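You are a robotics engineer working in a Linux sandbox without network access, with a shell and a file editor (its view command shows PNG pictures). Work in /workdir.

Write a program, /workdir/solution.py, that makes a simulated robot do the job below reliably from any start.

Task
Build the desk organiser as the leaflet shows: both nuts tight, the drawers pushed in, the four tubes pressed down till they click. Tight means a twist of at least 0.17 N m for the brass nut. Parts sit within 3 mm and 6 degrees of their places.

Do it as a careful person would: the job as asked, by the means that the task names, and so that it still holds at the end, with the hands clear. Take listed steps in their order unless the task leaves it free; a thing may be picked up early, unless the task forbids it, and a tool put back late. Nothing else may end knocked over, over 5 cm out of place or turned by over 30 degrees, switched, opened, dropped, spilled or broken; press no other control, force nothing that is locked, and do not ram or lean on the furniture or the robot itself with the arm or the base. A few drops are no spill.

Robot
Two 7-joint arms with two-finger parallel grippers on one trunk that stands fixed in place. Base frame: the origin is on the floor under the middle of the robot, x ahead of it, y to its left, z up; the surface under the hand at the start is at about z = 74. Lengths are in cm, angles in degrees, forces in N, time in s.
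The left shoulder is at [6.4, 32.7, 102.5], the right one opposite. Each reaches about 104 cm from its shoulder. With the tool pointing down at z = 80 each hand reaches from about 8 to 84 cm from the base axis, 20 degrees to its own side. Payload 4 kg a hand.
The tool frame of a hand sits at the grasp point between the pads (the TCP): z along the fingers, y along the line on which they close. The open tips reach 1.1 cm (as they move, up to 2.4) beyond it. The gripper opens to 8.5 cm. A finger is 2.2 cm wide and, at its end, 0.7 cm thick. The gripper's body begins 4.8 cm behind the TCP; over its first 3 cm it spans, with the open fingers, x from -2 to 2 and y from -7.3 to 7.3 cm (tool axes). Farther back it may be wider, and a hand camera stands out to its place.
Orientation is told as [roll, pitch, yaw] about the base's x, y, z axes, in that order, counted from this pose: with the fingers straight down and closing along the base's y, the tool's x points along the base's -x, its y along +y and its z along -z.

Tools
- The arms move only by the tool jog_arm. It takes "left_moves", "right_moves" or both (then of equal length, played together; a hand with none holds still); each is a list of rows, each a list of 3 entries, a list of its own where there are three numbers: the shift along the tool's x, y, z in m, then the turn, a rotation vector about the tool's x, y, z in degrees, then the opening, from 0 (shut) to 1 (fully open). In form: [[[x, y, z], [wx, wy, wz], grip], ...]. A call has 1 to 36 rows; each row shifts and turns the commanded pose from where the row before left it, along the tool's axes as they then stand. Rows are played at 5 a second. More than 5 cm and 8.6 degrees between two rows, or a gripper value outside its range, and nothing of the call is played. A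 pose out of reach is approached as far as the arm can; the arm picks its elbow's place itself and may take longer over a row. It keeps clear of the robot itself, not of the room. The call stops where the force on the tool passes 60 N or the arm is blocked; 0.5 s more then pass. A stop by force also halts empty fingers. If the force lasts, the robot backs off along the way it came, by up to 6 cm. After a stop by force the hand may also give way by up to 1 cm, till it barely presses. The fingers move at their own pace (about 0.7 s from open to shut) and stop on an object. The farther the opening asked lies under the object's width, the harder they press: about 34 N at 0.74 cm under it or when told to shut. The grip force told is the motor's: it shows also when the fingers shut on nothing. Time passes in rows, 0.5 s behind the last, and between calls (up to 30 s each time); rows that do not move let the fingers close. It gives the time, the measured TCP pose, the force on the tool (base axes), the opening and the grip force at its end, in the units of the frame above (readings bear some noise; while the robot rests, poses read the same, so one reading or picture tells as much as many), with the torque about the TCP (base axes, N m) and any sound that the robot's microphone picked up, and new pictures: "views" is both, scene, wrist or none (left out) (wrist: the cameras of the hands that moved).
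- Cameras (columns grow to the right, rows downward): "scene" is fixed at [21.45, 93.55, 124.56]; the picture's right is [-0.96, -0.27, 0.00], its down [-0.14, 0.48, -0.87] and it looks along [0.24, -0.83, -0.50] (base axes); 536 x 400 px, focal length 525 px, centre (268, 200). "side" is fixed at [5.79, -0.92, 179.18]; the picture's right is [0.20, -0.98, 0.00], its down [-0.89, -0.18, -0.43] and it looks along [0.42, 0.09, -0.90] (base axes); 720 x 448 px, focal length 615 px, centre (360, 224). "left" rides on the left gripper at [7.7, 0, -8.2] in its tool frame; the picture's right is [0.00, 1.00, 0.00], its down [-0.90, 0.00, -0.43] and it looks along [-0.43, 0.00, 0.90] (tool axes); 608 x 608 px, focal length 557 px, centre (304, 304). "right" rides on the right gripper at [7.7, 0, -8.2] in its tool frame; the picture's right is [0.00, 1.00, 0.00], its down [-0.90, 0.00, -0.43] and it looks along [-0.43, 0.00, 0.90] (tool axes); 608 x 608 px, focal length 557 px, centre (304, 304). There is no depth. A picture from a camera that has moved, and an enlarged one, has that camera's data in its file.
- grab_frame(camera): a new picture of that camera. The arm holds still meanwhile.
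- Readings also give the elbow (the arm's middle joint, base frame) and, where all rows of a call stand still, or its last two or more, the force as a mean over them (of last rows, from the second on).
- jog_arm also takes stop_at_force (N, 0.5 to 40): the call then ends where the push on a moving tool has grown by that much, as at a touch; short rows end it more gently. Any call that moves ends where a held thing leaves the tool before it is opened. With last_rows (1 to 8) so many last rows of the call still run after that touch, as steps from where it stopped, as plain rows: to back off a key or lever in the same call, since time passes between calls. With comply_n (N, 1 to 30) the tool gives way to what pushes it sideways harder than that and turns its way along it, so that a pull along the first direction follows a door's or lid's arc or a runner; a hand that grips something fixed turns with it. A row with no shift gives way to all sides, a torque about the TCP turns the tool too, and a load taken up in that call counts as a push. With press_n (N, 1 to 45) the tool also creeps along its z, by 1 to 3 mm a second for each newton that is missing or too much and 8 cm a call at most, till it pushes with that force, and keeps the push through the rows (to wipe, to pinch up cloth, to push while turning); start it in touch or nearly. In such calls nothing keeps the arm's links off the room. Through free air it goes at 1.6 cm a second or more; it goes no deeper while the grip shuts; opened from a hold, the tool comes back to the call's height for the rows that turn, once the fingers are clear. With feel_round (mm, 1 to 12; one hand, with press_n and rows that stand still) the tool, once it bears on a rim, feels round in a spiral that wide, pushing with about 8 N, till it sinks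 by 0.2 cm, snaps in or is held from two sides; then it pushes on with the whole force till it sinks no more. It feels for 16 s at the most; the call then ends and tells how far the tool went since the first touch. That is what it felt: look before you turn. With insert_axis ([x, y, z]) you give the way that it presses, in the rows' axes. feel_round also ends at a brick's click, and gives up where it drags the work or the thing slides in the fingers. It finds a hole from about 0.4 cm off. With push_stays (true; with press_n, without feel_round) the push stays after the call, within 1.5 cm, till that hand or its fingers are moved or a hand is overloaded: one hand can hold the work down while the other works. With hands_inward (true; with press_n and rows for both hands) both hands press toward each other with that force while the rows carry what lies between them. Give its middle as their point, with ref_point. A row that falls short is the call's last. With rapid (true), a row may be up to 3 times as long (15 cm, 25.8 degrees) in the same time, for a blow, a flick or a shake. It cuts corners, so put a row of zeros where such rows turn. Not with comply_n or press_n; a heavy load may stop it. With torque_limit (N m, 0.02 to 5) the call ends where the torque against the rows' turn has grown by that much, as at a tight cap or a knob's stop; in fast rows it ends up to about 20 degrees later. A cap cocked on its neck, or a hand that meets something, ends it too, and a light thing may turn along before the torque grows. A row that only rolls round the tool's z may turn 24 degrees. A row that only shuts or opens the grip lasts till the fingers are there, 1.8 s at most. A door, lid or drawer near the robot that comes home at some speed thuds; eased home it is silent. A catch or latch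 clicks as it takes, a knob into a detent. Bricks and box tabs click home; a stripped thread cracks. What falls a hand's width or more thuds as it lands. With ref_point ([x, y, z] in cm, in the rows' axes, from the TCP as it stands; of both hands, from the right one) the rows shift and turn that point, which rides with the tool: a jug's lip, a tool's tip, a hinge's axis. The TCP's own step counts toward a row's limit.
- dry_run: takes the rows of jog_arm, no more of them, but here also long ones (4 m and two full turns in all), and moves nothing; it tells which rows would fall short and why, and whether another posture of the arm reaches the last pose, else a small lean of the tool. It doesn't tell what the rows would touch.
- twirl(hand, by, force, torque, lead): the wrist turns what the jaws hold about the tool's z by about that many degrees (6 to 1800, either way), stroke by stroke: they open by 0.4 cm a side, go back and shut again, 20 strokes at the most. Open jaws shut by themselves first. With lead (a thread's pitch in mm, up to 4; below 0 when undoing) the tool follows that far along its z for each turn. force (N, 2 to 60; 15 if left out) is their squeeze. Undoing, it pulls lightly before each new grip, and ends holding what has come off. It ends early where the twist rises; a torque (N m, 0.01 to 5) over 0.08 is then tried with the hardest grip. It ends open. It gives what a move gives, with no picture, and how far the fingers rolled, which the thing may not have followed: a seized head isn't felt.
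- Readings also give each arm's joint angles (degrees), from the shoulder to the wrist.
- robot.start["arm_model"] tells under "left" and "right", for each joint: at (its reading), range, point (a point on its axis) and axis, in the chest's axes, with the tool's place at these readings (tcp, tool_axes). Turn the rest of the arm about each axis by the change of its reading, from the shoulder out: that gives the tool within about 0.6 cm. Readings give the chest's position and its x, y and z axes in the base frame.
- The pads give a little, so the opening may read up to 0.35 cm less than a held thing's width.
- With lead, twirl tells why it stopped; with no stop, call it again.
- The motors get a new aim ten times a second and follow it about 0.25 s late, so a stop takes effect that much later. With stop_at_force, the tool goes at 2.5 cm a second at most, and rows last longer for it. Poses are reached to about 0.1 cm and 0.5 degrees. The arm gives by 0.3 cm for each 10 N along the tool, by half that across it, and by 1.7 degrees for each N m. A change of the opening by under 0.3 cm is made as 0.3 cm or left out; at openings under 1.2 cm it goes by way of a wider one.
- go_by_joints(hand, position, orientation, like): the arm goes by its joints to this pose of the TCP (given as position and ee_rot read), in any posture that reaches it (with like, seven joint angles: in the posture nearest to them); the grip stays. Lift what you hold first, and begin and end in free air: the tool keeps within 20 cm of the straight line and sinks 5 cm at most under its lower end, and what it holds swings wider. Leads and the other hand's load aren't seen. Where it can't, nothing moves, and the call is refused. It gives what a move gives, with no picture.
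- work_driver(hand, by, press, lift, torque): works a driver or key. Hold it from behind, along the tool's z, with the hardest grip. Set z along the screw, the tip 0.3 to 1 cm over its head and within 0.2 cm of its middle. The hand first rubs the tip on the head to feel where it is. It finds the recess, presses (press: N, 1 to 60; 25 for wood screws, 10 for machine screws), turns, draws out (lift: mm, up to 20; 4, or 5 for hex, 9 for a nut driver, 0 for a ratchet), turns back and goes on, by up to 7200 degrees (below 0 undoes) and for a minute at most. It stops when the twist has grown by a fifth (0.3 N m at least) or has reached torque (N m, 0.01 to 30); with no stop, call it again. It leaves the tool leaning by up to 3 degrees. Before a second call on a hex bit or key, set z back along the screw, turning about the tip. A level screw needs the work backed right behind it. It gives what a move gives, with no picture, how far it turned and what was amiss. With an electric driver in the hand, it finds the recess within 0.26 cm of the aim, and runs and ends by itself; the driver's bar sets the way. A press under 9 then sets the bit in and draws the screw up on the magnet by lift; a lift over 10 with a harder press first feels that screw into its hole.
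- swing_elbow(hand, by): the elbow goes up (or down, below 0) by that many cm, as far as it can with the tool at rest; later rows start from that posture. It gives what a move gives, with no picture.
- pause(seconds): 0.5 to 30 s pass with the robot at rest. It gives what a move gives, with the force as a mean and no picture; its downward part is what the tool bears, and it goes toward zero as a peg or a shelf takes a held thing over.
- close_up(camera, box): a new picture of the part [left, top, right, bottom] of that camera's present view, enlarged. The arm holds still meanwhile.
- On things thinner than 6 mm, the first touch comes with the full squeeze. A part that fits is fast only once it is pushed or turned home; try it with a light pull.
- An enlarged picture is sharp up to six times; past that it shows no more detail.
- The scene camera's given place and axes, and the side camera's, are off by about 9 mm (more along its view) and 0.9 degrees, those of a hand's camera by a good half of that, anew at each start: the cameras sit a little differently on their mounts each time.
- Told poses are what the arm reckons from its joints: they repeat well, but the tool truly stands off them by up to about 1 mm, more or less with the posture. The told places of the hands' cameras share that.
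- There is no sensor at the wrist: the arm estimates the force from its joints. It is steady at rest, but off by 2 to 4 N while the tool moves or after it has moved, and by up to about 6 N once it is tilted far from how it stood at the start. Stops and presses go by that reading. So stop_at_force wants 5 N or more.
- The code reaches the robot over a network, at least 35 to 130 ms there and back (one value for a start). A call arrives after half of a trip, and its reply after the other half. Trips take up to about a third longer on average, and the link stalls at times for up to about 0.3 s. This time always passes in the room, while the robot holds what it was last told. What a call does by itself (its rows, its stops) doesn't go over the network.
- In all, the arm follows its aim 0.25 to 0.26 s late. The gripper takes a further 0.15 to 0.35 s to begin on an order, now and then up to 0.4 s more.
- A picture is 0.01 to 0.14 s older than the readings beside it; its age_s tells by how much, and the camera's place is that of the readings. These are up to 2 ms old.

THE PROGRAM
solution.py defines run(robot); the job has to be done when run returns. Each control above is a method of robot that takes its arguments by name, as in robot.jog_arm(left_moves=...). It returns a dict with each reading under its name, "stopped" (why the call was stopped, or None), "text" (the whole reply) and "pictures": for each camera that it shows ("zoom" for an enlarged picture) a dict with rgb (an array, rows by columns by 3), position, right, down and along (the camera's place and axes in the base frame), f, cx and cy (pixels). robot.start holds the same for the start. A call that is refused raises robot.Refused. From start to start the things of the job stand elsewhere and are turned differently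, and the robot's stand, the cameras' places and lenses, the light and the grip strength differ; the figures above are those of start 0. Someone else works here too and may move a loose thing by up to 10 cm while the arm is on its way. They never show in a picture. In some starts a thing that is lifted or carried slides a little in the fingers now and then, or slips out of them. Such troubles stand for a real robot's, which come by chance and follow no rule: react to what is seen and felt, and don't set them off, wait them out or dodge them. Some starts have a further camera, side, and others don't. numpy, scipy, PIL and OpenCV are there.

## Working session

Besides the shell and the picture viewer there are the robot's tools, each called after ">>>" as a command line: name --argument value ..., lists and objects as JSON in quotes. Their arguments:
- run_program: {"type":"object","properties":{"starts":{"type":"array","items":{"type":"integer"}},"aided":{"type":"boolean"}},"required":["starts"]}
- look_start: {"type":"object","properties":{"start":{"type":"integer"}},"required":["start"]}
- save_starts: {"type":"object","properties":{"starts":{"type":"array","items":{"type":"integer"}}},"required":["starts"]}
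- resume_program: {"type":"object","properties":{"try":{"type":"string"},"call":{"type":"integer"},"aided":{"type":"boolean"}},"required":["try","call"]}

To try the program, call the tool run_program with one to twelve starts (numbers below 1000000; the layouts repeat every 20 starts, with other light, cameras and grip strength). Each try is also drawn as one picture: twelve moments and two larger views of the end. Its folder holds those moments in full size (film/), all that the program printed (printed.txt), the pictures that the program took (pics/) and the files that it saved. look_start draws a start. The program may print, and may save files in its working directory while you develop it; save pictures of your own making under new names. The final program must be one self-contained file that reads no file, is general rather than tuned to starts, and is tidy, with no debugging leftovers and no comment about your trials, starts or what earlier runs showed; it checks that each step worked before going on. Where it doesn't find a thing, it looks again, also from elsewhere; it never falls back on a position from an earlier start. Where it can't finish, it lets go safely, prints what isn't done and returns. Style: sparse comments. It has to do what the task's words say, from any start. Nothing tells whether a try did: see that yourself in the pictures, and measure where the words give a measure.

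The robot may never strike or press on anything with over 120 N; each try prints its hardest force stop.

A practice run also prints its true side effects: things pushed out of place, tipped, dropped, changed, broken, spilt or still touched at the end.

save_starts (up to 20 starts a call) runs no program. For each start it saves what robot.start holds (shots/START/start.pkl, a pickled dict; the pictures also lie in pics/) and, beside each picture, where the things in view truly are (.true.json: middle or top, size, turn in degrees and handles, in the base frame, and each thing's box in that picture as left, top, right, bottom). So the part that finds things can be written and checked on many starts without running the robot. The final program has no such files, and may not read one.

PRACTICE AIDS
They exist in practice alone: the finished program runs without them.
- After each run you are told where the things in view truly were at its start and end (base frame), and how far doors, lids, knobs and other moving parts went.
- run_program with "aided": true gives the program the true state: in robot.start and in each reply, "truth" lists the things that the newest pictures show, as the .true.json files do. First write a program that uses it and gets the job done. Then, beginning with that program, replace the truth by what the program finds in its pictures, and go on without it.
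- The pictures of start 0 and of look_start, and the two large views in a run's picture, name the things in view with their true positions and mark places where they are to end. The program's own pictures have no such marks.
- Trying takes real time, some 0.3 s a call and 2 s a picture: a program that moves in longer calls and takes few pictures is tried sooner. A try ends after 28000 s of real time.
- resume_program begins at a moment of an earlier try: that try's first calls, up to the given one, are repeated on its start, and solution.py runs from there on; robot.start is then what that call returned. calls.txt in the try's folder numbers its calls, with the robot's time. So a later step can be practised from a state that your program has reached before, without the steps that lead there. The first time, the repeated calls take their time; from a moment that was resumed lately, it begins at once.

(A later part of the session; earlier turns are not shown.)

>>> run_program --starts '[251,252,253,254,255,256,257,258,259,267]'

```text
start 251: the program ran to its end; ended at 1443 s after 571 calls; force stops 0; side effects: none; picture: runs/058_start251/film.png
truly, at the start (base frame, cm): organiser floor middle [44.0, 1.3, 77.6], turned -89.0 degrees; handled deck middle [29.9, 1.9, 77.9], turned -88.0 degrees; side wall middle [47.5, 38.1, 77.4], turned -97.0 degrees; side wall middle [47.0, 33.6, 77.4], turned -97.0 degrees; side wall middle [46.5, 29.1, 77.4], turned -97.0 degrees; little drawer middle [34.3, -21.4, 77.2], turned -90.0 degrees; little drawer middle [31.8, -34.0, 77.2], turned -134.0 degrees; forked cheek middle [36.1, 39.4, 77.1], turned -97.0 degrees; forked cheek middle [35.6, 34.9, 77.1], turned -97.0 degrees; tape reel middle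 [33.6, 26.1, 76.9], turned -97.0 degrees; note divider middle [45.8, 22.7, 78.6], turned -97.0 degrees; brass nut middle [30.7, 35.6, 76.0], turned -10.0 degrees; brass nut middle [30.0, 31.2, 76.0], turned 1.0 degrees; pencil tube middle [49.0, -30.3, 79.4], turned 90.0 degrees; pencil tube middle [49.0, -19.1, 79.4], turned 90.0 degrees; pencil tube middle [43.3, -42.6, 75.5], turned -167.0 degrees
truly, at the end (base frame, cm): organiser floor middle [44.0, 1.4, 77.6], turned -90.0 degrees; handled deck middle [44.9, 1.5, 83.4], turned -90.0 degrees; side wall middle [44.8, 11.5, 77.4], turned -90.0 degrees; side wall middle [44.9, 1.5, 77.4], turned -90.0 degrees; side wall middle [44.9, -8.5, 77.4], turned -90.0 degrees; little drawer middle [43.7, 6.6, 77.2], turned -90.0 degrees; little drawer middle [43.7, -3.4, 77.2], turned -90.0 degrees; forked cheek middle [44.9, -4.1, 82.2], turned -90.0 degrees; forked cheek middle [44.9, -1.3, 82.2], turned -90.0 degrees; tape reel middle [44.9, -2.6, 83.5], turned -90.0 degrees; note divider middle [44.9, -6.7, 83.7], turned -90.0 degrees; brass nut middle [46.8, -10.5, 81.1], turned -2.0 degrees; brass nut middle [46.9, 13.3, 81.1], turned -138.0 degrees; pencil tube middle [47.5, 9.2, 84.5], turned 60.0 degrees; pencil tube middle [47.5, 4.5, 84.5], turned 121.0 degrees; pencil tube middle [42.1, 9.2, 83.0], turned 50.0 degrees
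The organiser is built.

start 252: the program ran to its end; ended at 1353 s after 597 calls; force stops 0; side effects: none; picture: runs/058_start252/film.png
truly, at the start (base frame, cm): organiser floor middle [60.7, 11.0, 77.6], turned -90.0 degrees; handled deck middle [45.0, 11.0, 77.9], turned -90.0 degrees; side wall middle [63.7, 48.3, 77.4], turned -88.0 degrees; side wall middle [63.8, 43.8, 77.4], turned -88.0 degrees; side wall middle [64.0, 39.3, 77.4], turned -88.0 degrees; little drawer middle [49.3, -11.4, 77.2], turned -90.0 degrees; little drawer middle [47.2, -25.6, 77.2], turned 20.0 degrees; forked cheek middle [52.2, 47.9, 77.1], turned -88.0 degrees; forked cheek middle [52.3, 43.4, 77.1], turned -88.0 degrees; tape reel middle [51.7, 34.3, 76.9], turned -88.0 degrees; note divider middle [64.2, 32.8, 78.6], turned -88.0 degrees; brass nut middle [44.7, 46.6, 76.0], turned 92.0 degrees; brass nut middle [53.5, 39.4, 76.0], turned 89.0 degrees; pencil tube middle [64.0, -20.3, 79.4], turned 90.0 degrees; pencil tube middle [64.0, -9.1, 79.4], turned 90.0 degrees; pencil tube middle [60.3, -33.8, 75.5], turned 155.0 degrees
truly, at the end (base frame, cm): organiser floor middle [60.8, 11.1, 77.6], turned -90.0 degrees; handled deck middle [61.7, 11.1, 83.4], turned -90.0 degrees; side wall middle [61.7, 21.1, 77.4], turned -90.0 degrees; side wall middle [61.7, 11.1, 77.4], turned -90.0 degrees; side wall middle [61.6, 1.1, 77.4], turned -90.0 degrees; little drawer middle [60.5, 16.1, 77.2], turned -90.0 degrees; little drawer middle [60.5, 6.2, 77.2], turned -90.0 degrees; forked cheek middle [61.7, 5.5, 82.2], turned -90.0 degrees; forked cheek middle [61.7, 8.3, 82.2], turned -90.0 degrees; tape reel middle [61.6, 6.9, 83.5],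 turned -90.0 degrees; note divider middle [61.7, 2.9, 83.7], turned -90.0 degrees; brass nut middle [63.6, -0.8, 81.1], turned 136.0 degrees; brass nut middle [63.7, 23.0, 81.1], turned -42.0 degrees; pencil tube middle [64.4, 18.8, 84.5], turned 75.0 degrees; pencil tube middle [64.4, 14.1, 84.5], turned 135.0 degrees; pencil tube middle [59.0, 18.8, 83.0], turned 31.0 degrees
The organiser is built.

start 253: the program ran to its end; ended at 1382 s after 575 calls; force stops 0; side effects: none; picture: runs/058_start253/film.png
truly, at the start (base frame, cm): organiser floor middle [45.7, -9.0, 77.6], turned -90.0 degrees; handled deck middle [30.0, -9.0, 77.9], turned -90.0 degrees; side wall middle [46.3, 27.2, 77.4], turned -88.0 degrees; side wall middle [46.5, 22.7, 77.4], turned -88.0 degrees; side wall middle [46.6, 18.2, 77.4], turned -88.0 degrees; little drawer middle [32.9, -32.3, 77.2], turned -89.0 degrees; little drawer middle [36.6, -44.2, 77.2], turned 84.0 degrees; forked cheek middle [34.8, 26.9, 77.1], turned -88.0 degrees; forked cheek middle [35.0, 22.4, 77.1], turned -88.0 degrees; tape reel middle [34.2, 13.4, 76.9], turned -88.0 degrees; note divider middle [46.8, 11.7, 78.6], turned -88.0 degrees; brass nut middle [27.4, 25.7, 76.0], turned 92.0 degrees; brass nut middle [27.5, 19.7, 76.0], turned 92.0 degrees; pencil tube middle [55.1, -47.0, 75.5], turned -16.0 degrees; pencil tube middle [47.6, -29.8, 79.4], turned 91.0 degrees; pencil tube middle [47.6, -35.4, 77.9], turned 91.0 degrees
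truly, at the end (base frame, cm): organiser floor middle [45.7, -9.1, 77.6], turned -90.0 degrees; handled deck middle [46.5, -9.1, 83.4], turned -90.0 degrees; side wall middle [46.6, 0.9, 77.4], turned -90.0 degrees; side wall middle [46.5, -9.1, 77.4], turned -90.0 degrees; side wall middle [46.5, -19.1, 77.4], turned -90.0 degrees; little drawer middle [45.4, -4.1, 77.2], turned -90.0 degrees; little drawer middle [45.3, -14.1, 77.2], turned -90.0 degrees; forked cheek middle [46.5, -14.7, 82.2], turned -90.0 degrees; forked cheek middle [46.5, -11.9, 82.2], turned -90.0 degrees; tape reel middle [46.5, -13.3, 83.5], turned -90.0 degrees; note divider middle [46.5, -17.3, 83.7], turned -90.0 degrees; brass nut middle [48.4, -21.0, 81.1], turned 134.0 degrees; brass nut middle [48.6, 2.8, 81.1], turned 47.0 degrees; pencil tube middle [49.3, -1.4, 84.5], turned 42.0 degrees; pencil tube middle [49.2, -6.1, 84.5], turned 121.0 degrees; pencil tube middle [43.9, -1.4, 83.0], turned 89.0 degrees
The organiser is built.

start 254: the program ran to its end; ended at 1366 s after 559 calls; force stops 0; side effects: none; picture: runs/058_start254/film.png
truly, at the start (base frame, cm): organiser floor middle [59.0, 11.4, 77.6], turned -91.0 degrees; handled deck middle [45.0, 11.0, 77.9], turned -90.0 degrees; side wall middle [62.1, 47.3, 77.4], turned -89.0 degrees; side wall middle [62.1, 42.8, 77.4], turned -89.0 degrees; side wall middle [62.1, 38.3, 77.4], turned -89.0 degrees; little drawer middle [46.5, -10.4, 77.2], turned 164.0 degrees; little drawer middle [46.2, -28.0, 77.2], turned -65.0 degrees; forked cheek middle [50.6, 47.2, 77.1], turned -89.0 degrees; forked cheek middle [50.6, 42.7, 77.1], turned -89.0 degrees; tape reel middle [49.7, 33.7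, 76.9], turned -89.0 degrees; note divider middle [62.2, 31.8, 78.6], turned -89.0 degrees; brass nut middle [52.8, 39.0, 76.0], turned -29.0 degrees; brass nut middle [43.3, 51.5, 75.2], turned -6.0 degrees; pencil tube middle [64.1, -19.8, 79.4], turned 91.0 degrees; pencil tube middle [63.9, -8.6, 79.4], turned 91.0 degrees; pencil tube middle [64.0, -14.2, 77.9], turned 91.0 degrees
truly, at the end (base frame, cm): organiser floor middle [59.0, 11.5, 77.6], turned -92.0 degrees; handled deck middle [59.9, 11.5, 83.4], turned -92.0 degrees; side wall middle [60.2, 21.4, 77.4], turned -92.0 degrees; side wall middle [59.9, 11.5, 77.4], turned -92.0 degrees; side wall middle [59.5, 1.5, 77.4], turned -92.0 degrees; little drawer middle [58.9, 16.5, 77.2], turned -92.0 degrees; little drawer middle [58.5, 6.4, 77.2], turned -92.0 degrees; forked cheek middle [59.7, 5.9, 82.2], turned -92.0 degrees; forked cheek middle [59.8, 8.7, 82.2], turned -92.0 degrees; tape reel middle [59.8, 7.3, 83.5], turned -92.0 degrees; note divider middle [59.6, 3.3, 83.7], turned -92.0 degrees; brass nut middle [62.3, 23.3, 81.1], turned 140.0 degrees; brass nut middle [61.5, -0.5, 81.1], turned 19.0 degrees; pencil tube middle [62.9, 19.1, 84.5], turned 89.0 degrees; pencil tube middle [62.7, 14.4, 84.5], turned 119.0 degrees; pencil tube middle [57.5, 19.3, 83.0], turned 103.0 degrees
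left drawer: the drawer lies otherwise than it seemed
The organiser is built.

start 255: the program ran to its end; ended at 1408 s after 640 calls; force stops 0; side effects: none; picture: runs/058_start255/film.png
truly, at the start (base frame, cm): organiser floor middle [61.9, 1.7, 77.6], turned -87.0 degrees; handled deck middle [45.0, 1.0, 77.9], turned -90.0 degrees; side wall middle [63.4, 38.2, 77.4], turned -95.0 degrees; side wall middle [63.0, 33.7, 77.4], turned -95.0 degrees; side wall middle [62.7, 29.2, 77.4], turned -95.0 degrees; little drawer middle [44.2, -24.1, 77.2], turned -44.0 degrees; little drawer middle [49.2, -39.3, 77.2], turned -76.0 degrees; forked cheek middle [51.9, 39.1, 77.1], turned -95.0 degrees; forked cheek middle [51.6, 34.7, 77.1], turned -95.0 degrees; tape reel middle [49.8, 25.8, 76.9], turned -95.0 degrees; note divider middle [62.1, 22.7, 78.6], turned -95.0 degrees; brass nut middle [46.6, 36.5, 76.0], turned 171.0 degrees; brass nut middle [43.9, 32.8, 76.0], turned 85.0 degrees; pencil tube middle [65.6, -29.0, 79.4], turned 100.0 degrees; pencil tube middle [63.8, -17.9, 79.4], turned 100.0 degrees; pencil tube middle [58.7, -41.4, 75.5], turned -81.0 degrees
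truly, at the end (base frame, cm): organiser floor middle [62.0, 1.8, 77.6], turned -88.0 degrees; handled deck middle [62.9, 1.8, 83.4], turned -88.0 degrees; side wall middle [62.4, 11.8, 77.4], turned -88.0 degrees; side wall middle [62.8, 1.8, 77.4], turned -88.0 degrees; side wall middle [63.2, -8.2, 77.4], turned -88.0 degrees; little drawer middle [61.5, 6.8, 77.2], turned -88.0 degrees; little drawer middle [61.9, -3.2, 77.2], turned -88.0 degrees; forked cheek middle [63.1, -4.0, 82.2], turned -88.0 degrees; forked cheek middle [63.0, 0.1, 82.4], turned -88.0 degrees; tape reel middle [63.1, -1.9, 83.4], turned -86.0 degrees; note divider middle [63.2, -6.4, 83.7], turned -88.0 degrees; brass nut middle [65.3, -10.0, 81.1], turned -140.0 degrees; brass nut middle [64.3, 13.8, 81.1], turned 47.0 degrees; pencil tube middle [65.2, 9.6, 84.5], turned 147.0 degrees; pencil tube middle [65.4, 4.9, 84.5], turned 132.0 degrees; pencil tube middle [59.8, 9.4, 83.0], turned 17.0 degrees
last look: out of place: reel
The organiser is built.

start 256: the program ran to its end; ended at 1369 s after 576 calls; force stops 0; side effects: none; picture: runs/058_start256/film.png
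truly, at the start (base frame, cm): organiser floor middle [57.0, -4.1, 77.6], turned -84.0 degrees; handled deck middle [41.1, -3.7, 77.9], turned -92.0 degrees; side wall middle [55.9, 32.9, 77.4], turned -88.0 degrees; side wall middle [56.1, 28.4, 77.4], turned -88.0 degrees; side wall middle [56.2, 23.9, 77.4], turned -88.0 degrees; little drawer middle [40.8, -28.6, 77.2], turned -169.0 degrees; little drawer middle [50.7, -40.5, 77.2], turned 178.0 degrees; forked cheek middle [44.4, 32.5, 77.1], turned -88.0 degrees; forked cheek middle [44.6, 28.0, 77.1], turned -88.0 degrees; tape reel middle [43.9, 19.0, 76.9], turned -88.0 degrees; note divider middle [56.4, 17.4, 78.6], turned -88.0 degrees; brass nut middle [39.1, 30.7, 76.0], turned -58.0 degrees; brass nut middle [37.1, 25.3, 76.0], turned 92.0 degrees; pencil tube middle [61.5, -35.5, 79.4], turned 94.0 degrees; pencil tube middle [60.6, -24.3, 79.4], turned 94.0 degrees; pencil tube middle [61.0, -29.9, 77.9], turned 94.0 degrees
truly, at the end (base frame, cm): organiser floor middle [57.0, -4.2, 77.6], turned -85.0 degrees; handled deck middle [57.9, -4.1, 83.4], turned -85.0 degrees; side wall middle [57.0, 5.9, 77.4], turned -85.0 degrees; side wall middle [57.9, -4.1, 77.4], turned -85.0 degrees; side wall middle [58.8, -14.0, 77.4], turned -85.0 degrees; little drawer middle [56.3, 0.8, 77.2], turned -85.0 degrees; little drawer middle [57.2, -9.2, 77.2], turned -85.0 degrees; forked cheek middle [58.4, -9.7, 82.2], turned -85.0 degrees; forked cheek middle [58.2, -6.9, 82.2], turned -85.0 degrees; tape reel middle [58.3, -8.3, 83.5], turned -85.0 degrees; note divider middle [58.6, -12.3, 83.7], turned -85.0 degrees; brass nut middle [60.9, -15.8, 81.1], turned -27.0 degrees; brass nut middle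 [58.8, 8.0, 81.1], turned -74.0 degrees; pencil tube middle [59.9, 3.8, 84.5], turned 70.0 degrees; pencil tube middle [60.3, -0.8, 84.5], turned 130.0 degrees; pencil tube middle [54.5, 3.4, 83.0], turned 99.0 degrees
deck: the deck slipped out of the fingers
The organiser is built.

start 257: the program ran to its end; ended at 1541 s after 646 calls; force stops 0; side effects: none; picture: runs/058_start257/film.png
truly, at the start (base frame, cm): organiser floor middle [50.7, -4.0, 77.6], turned -90.0 degrees; handled deck middle [35.0, -4.0, 77.9], turned -90.0 degrees; side wall middle [53.6, 32.0, 77.4], turned -95.0 degrees; side wall middle [53.2, 27.5, 77.4], turned -95.0 degrees; side wall middle [52.9, 23.1, 77.4], turned -95.0 degrees; little drawer middle [39.3, -26.4, 77.2], turned -90.0 degrees; little drawer middle [35.1, -39.2, 77.2], turned 131.0 degrees; forked cheek middle [42.1, 32.9, 77.1], turned -95.0 degrees; forked cheek middle [41.8, 28.5, 77.1], turned -95.0 degrees; tape reel middle [40.0, 19.6, 76.9], turned -95.0 degrees; note divider middle [52.3, 16.6, 78.6], turned -95.0 degrees; brass nut middle [43.5, 39.2, 74.7], turned 177.0 degrees; brass nut middle [34.3, 30.7, 76.0], turned 58.0 degrees; pencil tube middle [54.0, -35.3, 79.4], turned 90.0 degrees; pencil tube middle [54.0, -24.1, 79.4], turned 90.0 degrees; pencil tube middle [56.0, -47.7, 75.5], turned -155.0 degrees
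truly, at the end (base frame, cm): organiser floor middle [50.6, -4.0, 77.6], turned -90.0 degrees; handled deck middle [51.5, -4.0, 83.4], turned -89.0 degrees; side wall middle [51.4, 6.0, 77.4], turned -89.0 degrees; side wall middle [51.5, -4.0, 77.4], turned -89.0 degrees; side wall middle [51.6, -14.0, 77.4], turned -90.0 degrees; little drawer middle [50.3, 1.0, 77.2], turned -90.0 degrees; little drawer middle [50.4, -9.0, 77.2], turned -90.0 degrees; forked cheek middle [51.6, -9.6, 82.2], turned -89.0 degrees; forked cheek middle [51.5, -6.7, 82.2], turned -90.0 degrees; tape reel middle [51.5, -8.1, 83.5], turned -89.0 degrees; note divider middle [51.6, -12.1, 83.7], turned -89.0 degrees; brass nut middle [53.6, -15.9, 81.1], turned 72.0 degrees; brass nut middle [53.4, 7.9, 81.1], turned -122.0 degrees; pencil tube middle [54.1, 3.8, 84.5], turned 60.0 degrees; pencil tube middle [54.1, -0.9, 84.5], turned 121.0 degrees; pencil tube middle [48.7, 3.7, 83.0], turned 3.0 degrees
deck: the deck slipped out of the fingers
The organiser is built.

start 258: the program ran to its end; ended at 1314 s after 596 calls; force stops 0; side effects: none; picture: runs/058_start258/film.png
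truly, at the start (base frame, cm): organiser floor middle [65.7, -4.0, 77.6], turned -90.0 degrees; handled deck middle [50.0, -4.0, 77.9], turned -90.0 degrees; side wall middle [66.7, 31.7, 77.4], turned -93.0 degrees; side wall middle [66.5, 27.2, 77.4], turned -93.0 degrees; side wall middle [66.3, 22.7, 77.4], turned -93.0 degrees; little drawer middle [52.1, -27.8, 77.2], turned 174.0 degrees; little drawer middle [54.9, -39.3, 77.2], turned -89.0 degrees; forked cheek middle [55.2, 32.3, 77.1], turned -93.0 degrees; forked cheek middle [55.0, 27.8, 77.1], turned -93.0 degrees; tape reel middle [53.6, 18.8, 76.9], turned -93.0 degrees; note divider middle [65.9, 16.2, 78.6], turned -93.0 degrees; brass nut middle [48.6, 34.0, 76.0], turned -69.0 degrees; brass nut middle [47.4, 25.7, 76.0], turned 87.0 degrees; pencil tube middle [69.6, -35.8, 79.4], turned 91.0 degrees; pencil tube middle [69.4, -24.6, 79.4], turned 91.0 degrees; pencil tube middle [61.9, -49.3, 75.5], turned -5.0 degrees
truly, at the end (base frame, cm): organiser floor middle [65.9, -4.0, 77.6], turned -91.0 degrees; handled deck middle [66.8, -4.0, 83.4], turned -91.0 degrees; side wall middle [66.9, 6.0, 77.4], turned -91.0 degrees; side wall middle [66.8, -4.0, 77.4], turned -91.0 degrees; side wall middle [66.6, -14.0, 77.4], turned -91.0 degrees; little drawer middle [65.7, 1.1, 77.2], turned -91.0 degrees; little drawer middle [65.5, -9.0, 77.2], turned -91.0 degrees; forked cheek middle [66.7, -9.6, 82.2], turned -91.0 degrees; forked cheek middle [66.7, -6.8, 82.2], turned -91.0 degrees; tape reel middle [66.8, -8.2, 83.5], turned -91.0 degrees; note divider middle [66.6, -12.2, 83.7], turned -91.0 degrees; brass nut middle [68.6, -15.9, 81.1], turned -17.0 degrees; brass nut middle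 [68.9, 7.9, 81.1], turned 44.0 degrees; pencil tube middle [69.6, 3.6, 84.5], turned 135.0 degrees; pencil tube middle [69.5, -1.0, 84.5], turned 120.0 degrees; pencil tube middle [64.2, 3.7, 83.0], turned 134.0 degrees
right nut: the nut is not where it was
The organiser is built.

start 259: the program ran to its end; ended at 1240 s after 540 calls; force stops 0; side effects: none; picture: runs/058_start259/film.png
truly, at the start (base frame, cm): organiser floor middle [64.9, 11.7, 77.6], turned -94.0 degrees; handled deck middle [50.0, 11.0, 77.9], turned -90.0 degrees; side wall middle [67.7, 47.6, 77.4], turned -93.0 degrees; side wall middle [67.4, 43.1, 77.4], turned -93.0 degrees; side wall middle [67.2, 38.6, 77.4], turned -93.0 degrees; little drawer middle [54.5, -11.4, 77.2], turned -89.0 degrees; little drawer middle [49.2, -27.2, 77.2], turned -87.0 degrees; forked cheek middle [56.2, 48.3, 77.1], turned -93.0 degrees; forked cheek middle [56.0, 43.8, 77.1], turned -93.0 degrees; tape reel middle [54.4, 34.9, 76.9], turned -93.0 degrees; note divider middle [66.8, 32.2, 78.6], turned -93.0 degrees; brass nut middle [53.7, 40.5, 76.0], turned -83.0 degrees; brass nut middle [48.3, 41.8, 76.0], turned 87.0 degrees; pencil tube middle [69.4, -20.0, 79.4], turned 91.0 degrees; pencil tube middle [69.2, -8.8, 79.4], turned 91.0 degrees; pencil tube middle [59.5, -33.4, 75.5], turned 147.0 degrees
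truly, at the end (base frame, cm): organiser floor middle [65.0, 11.7, 77.6], turned -94.0 degrees; handled deck middle [65.9, 11.6, 83.4], turned -94.0 degrees; side wall middle [66.6, 21.6, 77.4], turned -94.0 degrees; side wall middle [65.9, 11.6, 77.4], turned -94.0 degrees; side wall middle [65.1, 1.7, 77.4], turned -94.0 degrees; little drawer middle [65.1, 16.8, 77.2], turned -94.0 degrees; little drawer middle [64.3, 6.8, 77.2], turned -94.0 degrees; forked cheek middle [65.5, 6.0, 82.2], turned -94.0 degrees; forked cheek middle [65.7, 8.9, 82.2], turned -94.0 degrees; tape reel middle [65.5, 7.4, 83.5], turned -94.0 degrees; note divider middle [65.3, 3.5, 83.7], turned -94.0 degrees; brass nut middle [68.7, 23.4, 81.1], turned -161.0 degrees; brass nut middle [66.9, -0.4, 81.1], turned 127.0 degrees; pencil tube middle [69.1, 19.1, 84.5], turned 72.0 degrees; pencil tube middle [68.8, 14.4, 84.5], turned 147.0 degrees; pencil tube middle [63.7, 19.5, 83.0], turned 26.0 degrees
The organiser is built.

start 267: the program ran to its end; ended at 1314 s after 588 calls; force stops 0; side effects: none; picture: runs/058_start267/film.png
truly, at the start (base frame, cm): organiser floor middle [59.9, -2.4, 77.6], turned -90.0 degrees; handled deck middle [45.8, -2.6, 77.9], turned -93.0 degrees; side wall middle [64.3, 32.8, 77.4], turned -90.0 degrees; side wall middle [64.3, 28.3, 77.4], turned -90.0 degrees; side wall middle [64.3, 23.8, 77.4], turned -90.0 degrees; little drawer middle [49.3, -26.4, 77.2], turned -90.0 degrees; little drawer middle [47.1, -39.8, 77.2], turned -15.0 degrees; forked cheek middle [52.8, 32.8, 77.1], turned -90.0 degrees; forked cheek middle [52.8, 28.3, 77.1], turned -90.0 degrees; tape reel middle [51.8, 19.3, 76.9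], turned -90.0 degrees; note divider middle [64.3, 17.3, 78.6], turned -90.0 degrees; brass nut middle [54.1, 23.9, 76.0], turned 84.0 degrees; brass nut middle [45.1, 27.9, 76.0], turned -170.0 degrees; pencil tube middle [79.3, -37.7, 75.5], turned -74.0 degrees; pencil tube middle [64.0, -24.1, 79.4], turned 90.0 degrees; pencil tube middle [53.2, -49.6, 75.5], turned -19.0 degrees
truly, at the end (base frame, cm): organiser floor middle [60.0, -2.4, 77.6], turned -90.0 degrees; handled deck middle [60.9, -2.4, 83.4], turned -90.0 degrees; side wall middle [60.9, 7.6, 77.4], turned -90.0 degrees; side wall middle [60.9, -2.4, 77.4], turned -90.0 degrees; side wall middle [60.9, -12.4, 77.4], turned -90.0 degrees; little drawer middle [59.7, 2.6, 77.2], turned -90.0 degrees; little drawer middle [59.7, -7.4, 77.2], turned -90.0 degrees; forked cheek middle [60.9, -8.0, 82.2], turned -90.0 degrees; forked cheek middle [60.9, -5.2, 82.2], turned -90.0 degrees; tape reel middle [60.9, -6.6, 83.5], turned -90.0 degrees; note divider middle [60.9, -10.6, 83.7], turned -90.0 degrees; brass nut middle [62.9, 9.5, 81.1], turned -7.0 degrees; brass nut middle [62.9, -14.3, 81.1], turned -122.0 degrees; pencil tube middle [63.6, 5.3, 84.5], turned 135.0 degrees; pencil tube middle [63.6, 0.6, 84.5], turned 120.0 degrees; pencil tube middle [58.2, 5.3, 83.0], turned 135.0 degrees
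The organiser is built.
```

```bash
cd /workdir; ls runs | tail -12; ls runs/058_start255; ls runs/058_start255/pics | wc -l; cat runs/058_start255/printed.txt | tail -40; cmp solution.py tmp/final_058.py && echo same
```

```text
057_start249
057_start250
058_start251
058_start252
058_start253
058_start254
058_start255
058_start256
058_start257
058_start258
058_start259
058_start267
calls.txt
film
film.png
pics
printed.txt
solution.py
254
last look: out of place: reel
The organiser is built.
same
```

```bash
cd /workdir; cat src/j_builder.py
```

```text
PITCH, NUT_GAP, FREE_TURN, SNUG, TIGHT = 0.08, 0.45, 1770, 0.06, 0.25
DRAWER_OUT = 4.6


class Job:
    def __init__(self, name, kind, x, y, z):
        self.name, self.kind, self.seat = name, kind, flat(x, y, z)
        self.thing, self.turned, self.tries, self.presses = None, 0.0, 0, 0
        self.done = self.doubtful = self.checked = self.clicked = False
        # Where the hand lets go of the part.
        self.first = self.seat.shifted({"drawer": -DRAWER_OUT * X, "nut": 0.35 * Z}.get(kind, 0))
        self.entry = {"deck": 1.8, "nut": 0.9, "reel": 1.7}.get(kind, 0.8)
        # From here the part does not hide the places that it goes into.
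        self.peek = {"deck": vec(4, 0, 6), "wall": vec(0, -2 if y > 5 else 2, 3.2),
                     "drawer": vec(-6.5, 0, 5)}.get(kind, (self.entry + 2) * Z)


def leaflet_steps():
    return [[Job(f"{side} wall", "wall", 0, y, FLOOR_TOP) for side, y in (("right", -10), ("middle", 0), ("left", 10))],
            [Job("deck", "deck", 0, 0, FLOOR_TOP + WALL_HEIGHT)],
            [Job(f"{side} nut", "nut", *rod, DECK_TOP) for side, rod in zip(("left", "right"), RODS)],
            [Job(f"{side} drawer", "drawer", -0.5, y, FLOOR_TOP) for side, y in (("left", 5), ("right", -5))],
            [Job(f"{colour} tube", colour, *hole, DECK_TOP) for colour, hole in TUBE_HOLES.items()],
            [Job(f"{side} cheek", "cheek", 0, y, DECK_TOP) for side, y in (("inner", -2.8), ("outer", -5.6))],
            [Job("divider", "divider", 0, -8.2, DECK_TOP)],
            [Job("reel", "reel", 0, -4.2, DECK_TOP + 3.1)]]


def rolls(tool):
    return [tool @ Pose(R=turn(Z, a)) for a in (85, 0, -85, 0)]


class Builder(Handler):
    def __init__(self, robot):
        super().__init__(robot)
        self.steps = leaflet_steps()
        self.jobs, self.lost = sum(self.steps, []), []

    def build(self):
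        self.persist("survey", self.survey)
        self.assemble()

    def assemble(self):
        for _ in range(4):
            with contextlib.suppress(Undone):
                for step in self.steps:
                    self.take(step)
                return self.persist("last look", self.review)

    def take(self, step):
        """A part that cannot be got at waits till the others of its step are out of the way."""
        for attempt in range(4):
            if attempt == 2:
                self.persist("new survey", self.take_stock)
            for job in step:
                if not job.done:
                    with contextlib.suppress(Blocked):
                        self.install(job)
            if all(job.done for job in step):
                return
        raise Trouble("a part cannot be got at")

    def install(self, job):
        def step():
            try:
                if job.doubtful and any(j.done and j.kind == "cheek" for j in self.jobs):
                    self.review()
                if not job.thing:
                    self.build_in(*self.fetch(job), job)
                if not job.checked:
                    self.check(job, self.look_at(self.looker(job.thing.middle), job.thing.middle, 28, 0, -5))
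                self.finish(job)
                job.done = True
            finally:
                job.doubtful = True

        self.persist(job.name, step)
        for hand in self.hands:
            hand.shunned.clear()

    def persist(self, name, step):
        trouble = None
        for _ in range(14):
            try:
                if trouble:
                    self.recover(trouble)
                return step()
            except (Trouble, self.robot.Refused) as error:
                print(f"{name}: {error}")
                if isinstance(error, (Blocked, Undone)):
                    raise
                trouble = error
        raise Trouble(f"{name}: given up")

    def empty_hands(self):
        for hand in self.hands:
            if hand.load:
                self.put_away(hand)

    def leave(self):
        """Sets down what is still held and takes the hands clear."""
        def clear():
            self.empty_hands()
            for hand in self.hands:
                self.park(hand)

        self.persist("clearing the hands", clear)

    def recover(self, trouble):
        """Backs the hands off and brings the world up to date."""
        for hand in self.hands:
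            try:
                hand.call("pause", seconds=0.5)
            except Dropped:
                self.lost.append((hand.load.kind, hand.pose.p))
                hand.load = None
        for hand in sorted(self.hands, key=lambda h: bool(h.load)):
            if hand.aim.p[2] < 97:
                try:
                    hand.move(hand.aim.up(3) if hand.load else hand.aim.along(-HOVER))
                except Trouble:
                    hand.move(hand.aim.up(HOVER))
        if isinstance(trouble, Lost):
            self.find_base()
        while self.lost:
            self.seek(*self.lost.pop())

    def goal(self, job):
        return self.floor.pose @ (job.first if job.kind == "drawer" else job.seat)

    def path_of(self, job, place):
        """The poses that the tool passes while it builds the part in."""
        start = place.tool.shifted(self.floor.pose.R @ job.peek)
        if job.kind == "drawer":
            return [start, start.at_height(place.tool.p[2]), place.tool, place.hover]
        return [start, place.tool.up(job.peek[2]), place.tool, *(rolls(place.tool) if job.kind == "nut" else ()), place.hover]

    def on_site(self, thing):
        """Whether a loose part lies on the organiser or before it, in the way of the next ones."""
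        x, y, _ = self.floor.pose.inv @ thing.middle
        return -18 < x < 7 and abs(y) < 14.5

    def fetch(self, job):
        """Gets a part for the job into a hand, in a grasp that it can be built in with."""
        for hand in self.hands:
            if hand.load:
                job.tries += 1
                for place in self.planner.stances(job.kind, [self.goal(job)], hand, hand.grasp, [], 3):
                    start, *later = self.path_of(job, place)
                    if hand.grasp.fine and job.tries % 3 and hand.can_go(start, later, 92):
                        return hand, place
                self.put_away(hand)
        # Where the fingers have failed at a part several times, it is slid to another place first.
        misses = sum(len(hand.shunned) for hand in self.hands)
        remedies = [self.relay, self.lift_out, self.tip_up, self.make_way, self.drag, self.clear_round]
        remedies = remedies[2:] + remedies[:2] if misses % 3 == 2 else remedies
        for _ in range(6):
            while len(self.world.all(job.kind)) < KIT.get(job.kind, 1):
                self.seek(job.kind)
            loose = [t for t in self.world.all(job.kind) if not t.seat]
            options = []
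            for thing in sorted([t for t in loose if self.on_site(t)] or loose,
                                key=lambda t: norm(t.middle - self.floor.pose.p) + t.pose.tilt):
                thing = thing if thing.sure else self.look_again(thing)
                options.append((thing, self.planner.picks(thing)))
                for pick, later, meeting, place in self.ways(job, *options[-1]):
                    self.pick(thing, pick, later)
                    if meeting:
                        self.pass_on(*meeting)
                        job.doubtful = True
                    return place.hand, place
            if not any(remedy(t, picks, lambda then: any(self.ways(job, t, then)))
                       for remedy in remedies for t, picks in options):
                break
        raise Blocked(f"no way to hold the {job.name} was found")

    def ways(self, job, thing, picks):
        """Plans that take the thing to the job's place, in one hand or passed on to the other."""
        goals = [self.goal(job)]
        for pick, place in self.planner.direct(thing, picks, goals)[:8]:
            later = [pick.tool, pick.tool.up(HOVER), *self.path_of(job, place)]
            if pick.hand.can_go(pick.hover, later, 92):
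                yield pick, later, None, place
        if job.kind in ("nut", "reel", "drawer"):
            return
        spot = vec(np.clip(self.spare[0], 40, 50), np.clip(self.spare[1], -6, 6), self.world.table + 17)
        places = [s for hand in self.hands for grasp in grasps(job.kind) if grasp.fine
                  for s in self.planner.stances(job.kind, goals, hand, grasp, [thing], 2)]
        for pick in itertools.islice((p for p in sorted(picks, key=lambda s: s.cost) if p.reachable), 8):
            for give, take, place in itertools.islice(self.planner.meetings(job.kind, pick, places, spot), 16):
                first, second = [pick.tool, pick.tool.up(HOVER), give.tool, give.hover], [take.tool, *self.path_of(job, place)]
                if pick.hand.can_go(pick.hover, first, 92) and take.hand.can_go(take.hover, second, 92):
                    yield pick, first, (give, take, second), place

    def aim(self, hand, job, view, doubt=0.0):
        """Finds the organiser and the held part in a picture; gives the tool's pose with the part at its place."""
        job.doubtful |= self.feel_hold(hand, view, doubt)
        self.fix_base(view)
        return self.tool_for(job, hand, hand.pose @ hand.held)

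    def tool_for(self, job, hand, near):
        return nearest_likeness(job.kind, self.goal(job), near) @ hand.held.inv

    def build_in(self, hand, place, job):
        if job.kind == "drawer":
            return self.slide_in(hand, place, job)
        force, rest = {"nut": (6, 0.68), "reel": (6, 0.25)}.get(job.kind, (14, 0.36))
        self.go(hand, self.tool_for(job, hand, place.pose).shifted(self.floor.pose.R @ job.peek), self.path_of(job, place)[1:])
        goal = self.aim(hand, job, hand.look())
        hand.move(goal.up(job.peek[2]), goal.up(job.entry + 1.2))
        # From the side, a finger hides a nut or the reel.
        if job.doubtful and job.kind not in ("nut", "reel"):
            self.look_at_hold(hand, self.goal(job).p + 2 * Z)
            goal = self.tool_for(job, hand, hand.pose @ hand.held)
        corners = hand.held @ hand.load.shape.corners
        heights = (goal @ corners)[:, 2]
        hand.settle(goal.up(job.entry + 0.4), corners[heights < heights.min() + 0.7])
        clicks = hand.clicks
        for radius in (0, 0.15, 0.25, 0.35):
            if radius:
                hand.wiggle(radius, min(force / 30, hand.aim.p[2] - goal.p[2]))
            hand.touch(goal.up(-0.3), force)
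            if hand.pose.p[2] - goal.p[2] < rest or hand.clicks > clicks:
                break
        else:
            raise Trouble(f"the {job.kind} does not go into its place")
        if job.kind in TUBE_LENGTHS:
            if hand.clicks == clicks:
                hand.touch(hand.aim.up(-3), 28, 0.15)
            job.clicked = hand.clicks > clicks
        elif job.kind != "nut" and hand.pose.p[2] < goal.p[2] - 0.19:
            hand.touch(goal.up(-0.8), force)
            if hand.pose.p[2] < goal.p[2] - 0.65:
                raise Trouble(f"the {job.kind} does not touch down where it should")
        self.enter(job, hand)
        if job.kind == "nut":
            self.twirl(hand, job, 360, SNUG)
        else:
            self.let_go(hand)
        self.check(job, hand.look())

    def enter(self, job, hand):
        """Counts the held part as built in."""
        job.thing, job.turned, job.checked = self.put_off(hand), 0.0, False
        job.thing.seat = job.first
        self.move_base(self.floor.pose)

    def slide_in(self, hand, place, job):
        """Enters the drawer under the other hand's camera; the organiser is too light to stop a wrong push."""
        def out(by, rise=0.12 - 0.1 * (job.tries % 2)):
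            return goal.shifted(self.floor.pose.R @ vec(-by, 0, rise))

        goal = self.tool_for(job, hand, place.pose)
        self.go(hand, out(6.5, 5), self.path_of(job, place)[1:])
        watcher = self.watch(hand, self.goal(job) @ vec(-2, 0, 3), 45)
        goal = self.aim(hand, job, self.side_view(watcher), 0.1)
        hand.move(out(6.5, 5), out(5.6, 0.6))
        for _ in range(2):
            goal = self.aim(hand, job, self.side_view(watcher), 0.1)
            hand.settle(out(5.4), hand.held @ hand.load.shape.corners, self.floor.pose.R[:, 0])
        base = self.floor.pose
        try:
            for by in (3.9, 2.8, 0):
                hand.touch(out(by), 8, 0.3)
                self.fix_base(self.side_view(watcher))
                if norm(hand.pose.p - out(by).p) > 0.5 or norm(self.floor.pose @ job.seat.p - base @ job.seat.p) > 0.3:
                    raise Trouble("the drawer does not go into its bay")
        except Trouble:
            hand.move(out(6.5))
            raise
        self.enter(job, hand)
        job.checked = True
        self.let_go(hand)

    def measure(self, job, thing, view, slack=2.0):
        """The part's fit in the picture, and its pose counted from its place."""
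        built = [t for t in self.world.things if t.seat and t is not thing]
        others = [(t.shape, t.pose, -0.025) for t in built] + self.in_the_way()
        fit = self.world.fit(job.kind, thing.pose, [view], [*built, thing], others, slack=slack)
        return fit, nearest_likeness(job.kind, (self.floor.pose @ job.seat).inv @ fit.pose, Pose())

    def check(self, job, view):
        """Looks whether the part that was let go sits at its place."""
        self.fix_base(view)
        fit, off = self.measure(job, job.thing, view)
        miss = off.p + job.seat.p - job.first.p
        miss = norm(miss * (1, 1, 1 if miss[2] > 0 else 0.4))
        job.checked = job.clicked or (fit.support > 0.55 and miss < (0.45 if job.kind == "nut" else 0.25) and off.tilt < 4)
        if not job.checked:
            job.thing.seat, job.thing.pose, job.thing = None, fit.pose, None
            raise Trouble(f"the {job.kind} does not sit at its place")

    def finish(self, job):
        if job.kind == "drawer":
            self.push_home(job)
        elif job.kind in TUBE_LENGTHS and not job.clicked:
            self.press_down(job)
        elif job.kind == "nut":
            # A nut that bears on the deck alone levers its other end up, so both stop short of it at first.
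            while job.turned < FREE_TURN:
                self.screw(job, min(720, FREE_TURN + 6 - job.turned), SNUG)
            other = next(j for j in self.jobs if j.kind == "nut" and j is not job)
            for nut, torque in ((job, SNUG), (other, TIGHT), (job, TIGHT), (other, TIGHT)) if other.thing else ():
                # A weak grip slips before the full twist; the lesser ones still leave a margin.
                if not any(self.screw(nut, 640, share * torque) for share in (1, 1, 0.9, 0.82)):
                    raise Trouble(f"the {nut.name} does not get tight")

    def twirl(self, hand, job, by, torque):
        """Screws a nut on; tells whether the twist rose to the torque."""
        text = hand.call("twirl", by=by, force=20, torque=torque, lead=10 * PITCH)["text"]
        rolled = re.search(r"fingers rolled: (-?[\d.]+)", text)
        job.turned += float(rolled.group(1)) if rolled else by
        hand.opening = hand.width if hand.width > 3 else 0.0
        hand.set_opening(grasps("nut")[0].opening)
        hand.move(hand.aim.along(-3.5))
        if "nothing" in text:
            raise Trouble("the fingers lost the nut")
        return "rose to the torque" in text

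    def come_to(self, job, choice, then):
        """Brings a hand over a part that is built in, ready for one of these grasps."""
        options = [s for hand in self.hands for grasp in choice
                   for s in self.planner.stances(job.kind, [job.thing.pose], hand, grasp, [job.thing], 5)]
        for stance in sorted(options, key=lambda s: s.cost + s.hand.aim.gap(s.tool)[0] / 30):
            later = [stance.tool, *then(stance.tool)]
            if stance.hand.can_go(stance.hover, later, 92):
                stance.hand.set_opening(stance.grasp.opening)
                self.go(stance.hand, stance.tool.along(-3.5), later)
                return stance
        raise Trouble(f"no hand reaches the {job.name}")

    def press_down(self, job):
        """Takes hold of a tube that stands in its hole and presses it home."""
        stance = self.come_to(job, [g for g in grasps(job.kind) if g.fine], lambda tool: [tool.up(-1)])
        hand, clicks = stance.hand, stance.hand.clicks
        self.fix_base(hand.look())
        self.grip(hand, job.thing, stance.grasp, Pose(job.thing.pose.p, stance.pose.R))
        hand.load = None
        hand.touch(hand.aim.up(-3), 38, 0.15)
        self.let_go(hand)
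        job.clicked, job.presses = hand.clicks > clicks, job.presses + 1
        if not job.clicked and job.presses < 3:
            raise Trouble("no click was heard")

    def screw(self, job, by, torque):
        """Turns a nut that is on its rod."""
        nut = job.thing
        nut.seat = job.seat.up(max(NUT_GAP - PITCH * job.turned / 360, 0))
        self.move_base(self.floor.pose)
        stance = self.come_to(job, grasps("nut")[:6], rolls)
        hand = stance.hand
        view = hand.look()
        self.fix_base(view)
        fit, off = self.measure(job, nut, view)
        if fit.support < 0.55 or norm(off.p[:2]) > 0.3:
            self.world.things.remove(nut)
            job.thing = None
            raise Trouble("the nut is not on its rod")
        if off.p[2] - (nut.seat.p - job.seat.p)[2] > 0.22:
            job.turned -= 360
        tool = stance.tool.shifted(nut.pose.p - stance.pose.p)
        hand.settle(tool.along(-1.6))
        hand.touch(tool, 8, 0.4)
        if hand.pose.gap(tool)[0] > 0.3:
            raise Trouble("the fingers met something on their way to the nut")
        return self.twirl(hand, job, by, torque) and off.p[2] < 0.35

    def push_home(self, job):
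        """Pushes the drawer in by its knob with the fingertips."""
        drawer = job.thing

        def pushing(out, pitch):
            R = tool_pose(KNOB, self.floor.pose.yaw, pitch).R
            return Pose(self.floor.pose @ job.seat @ (KNOB - vec(out, 0, 0.25)) - R @ vec(-1.1, 0, tip_reach(0)), R)

        def cost(option):
            hand, pitch = option
            room = self.world.room(gripper(0), pushing(0, pitch), [drawer])
            return hand.strain(pushing(0, pitch)) + hand.aim.gap(pushing(0, pitch))[0] / 15 + 10 * max(0.6 - room, 0)

        hand, pitch = min(itertools.product(self.hands, (-4, -15, -30)), key=cost)
        hand.set_opening(0)
        out = job.seat.p[0] - drawer.seat.p[0]
        self.go(hand, pushing(out + 1.5, pitch), [pushing(0, pitch)])
        for beyond in (0.15, 0.3):
            hand.touch(pushing(-beyond, pitch), 8, 0.25)
            hand.move(pushing(2, pitch), pushing(4, pitch).up(14))
            view = hand.look()
            drawer.seat = job.seat
            self.move_base(self.floor.pose)
            self.fix_base(view)
            fit, off = self.measure(job, drawer, view, 0.1)
            if fit.support > 0.55 and fit.marks > 0 and norm(off.p[1:]) < 0.3 and off.p[0] > -0.15:
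                return
            hand.move(pushing(2, pitch))
        raise Trouble("the drawer does not go in")

    def review(self):
        """Looks whether the parts that only rest in the organiser are still at their places."""
        middle = self.floor.pose @ vec(-2, -2, 6)
        placed = [job for job in self.jobs if job.thing and job.kind in ("drawer", "cheek", "divider", "reel")]
        hand, amiss = self.looker(middle), list(placed)
        for yaw in (-15, -35, 55):
            view = self.look_at(hand, middle, 35, yaw)
            self.fix_base(view)
            for job in list(amiss):
                fit, off = self.measure(job, job.thing, view, 0.3 if job.kind == "drawer" else 2)
                if fit.count < 20 or (fit.support > 0.5 and fit.colour > 0.35 and norm(off.p) < 0.3 and off.tilt < 6):
                    amiss.remove(job)
            if not amiss:
                return
        if any(job.kind == "cheek" for job in amiss):
            amiss += [job for job in placed if job.kind == "reel" and job not in amiss]
        self.empty_hands()
        for job in amiss:
            job.done = False
            if job.kind == "drawer":
                job.thing.seat = job.first
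            else:
                job.thing.seat, job.thing.sure, job.thing = None, False, None
        raise Undone("out of place: " + ", ".join(job.name for job in amiss))


def run(robot):
    builder = Builder(robot)
    for step in (builder.build, builder.leave):
        try:
            step()
        except Trouble as error:
            print(error)
    left = [job.name for job in builder.jobs if not job.done or (job.kind in TUBE_LENGTHS and not job.clicked)]
    print("Not done: " + ", ".join(left) if left else "The organiser is built.")
```

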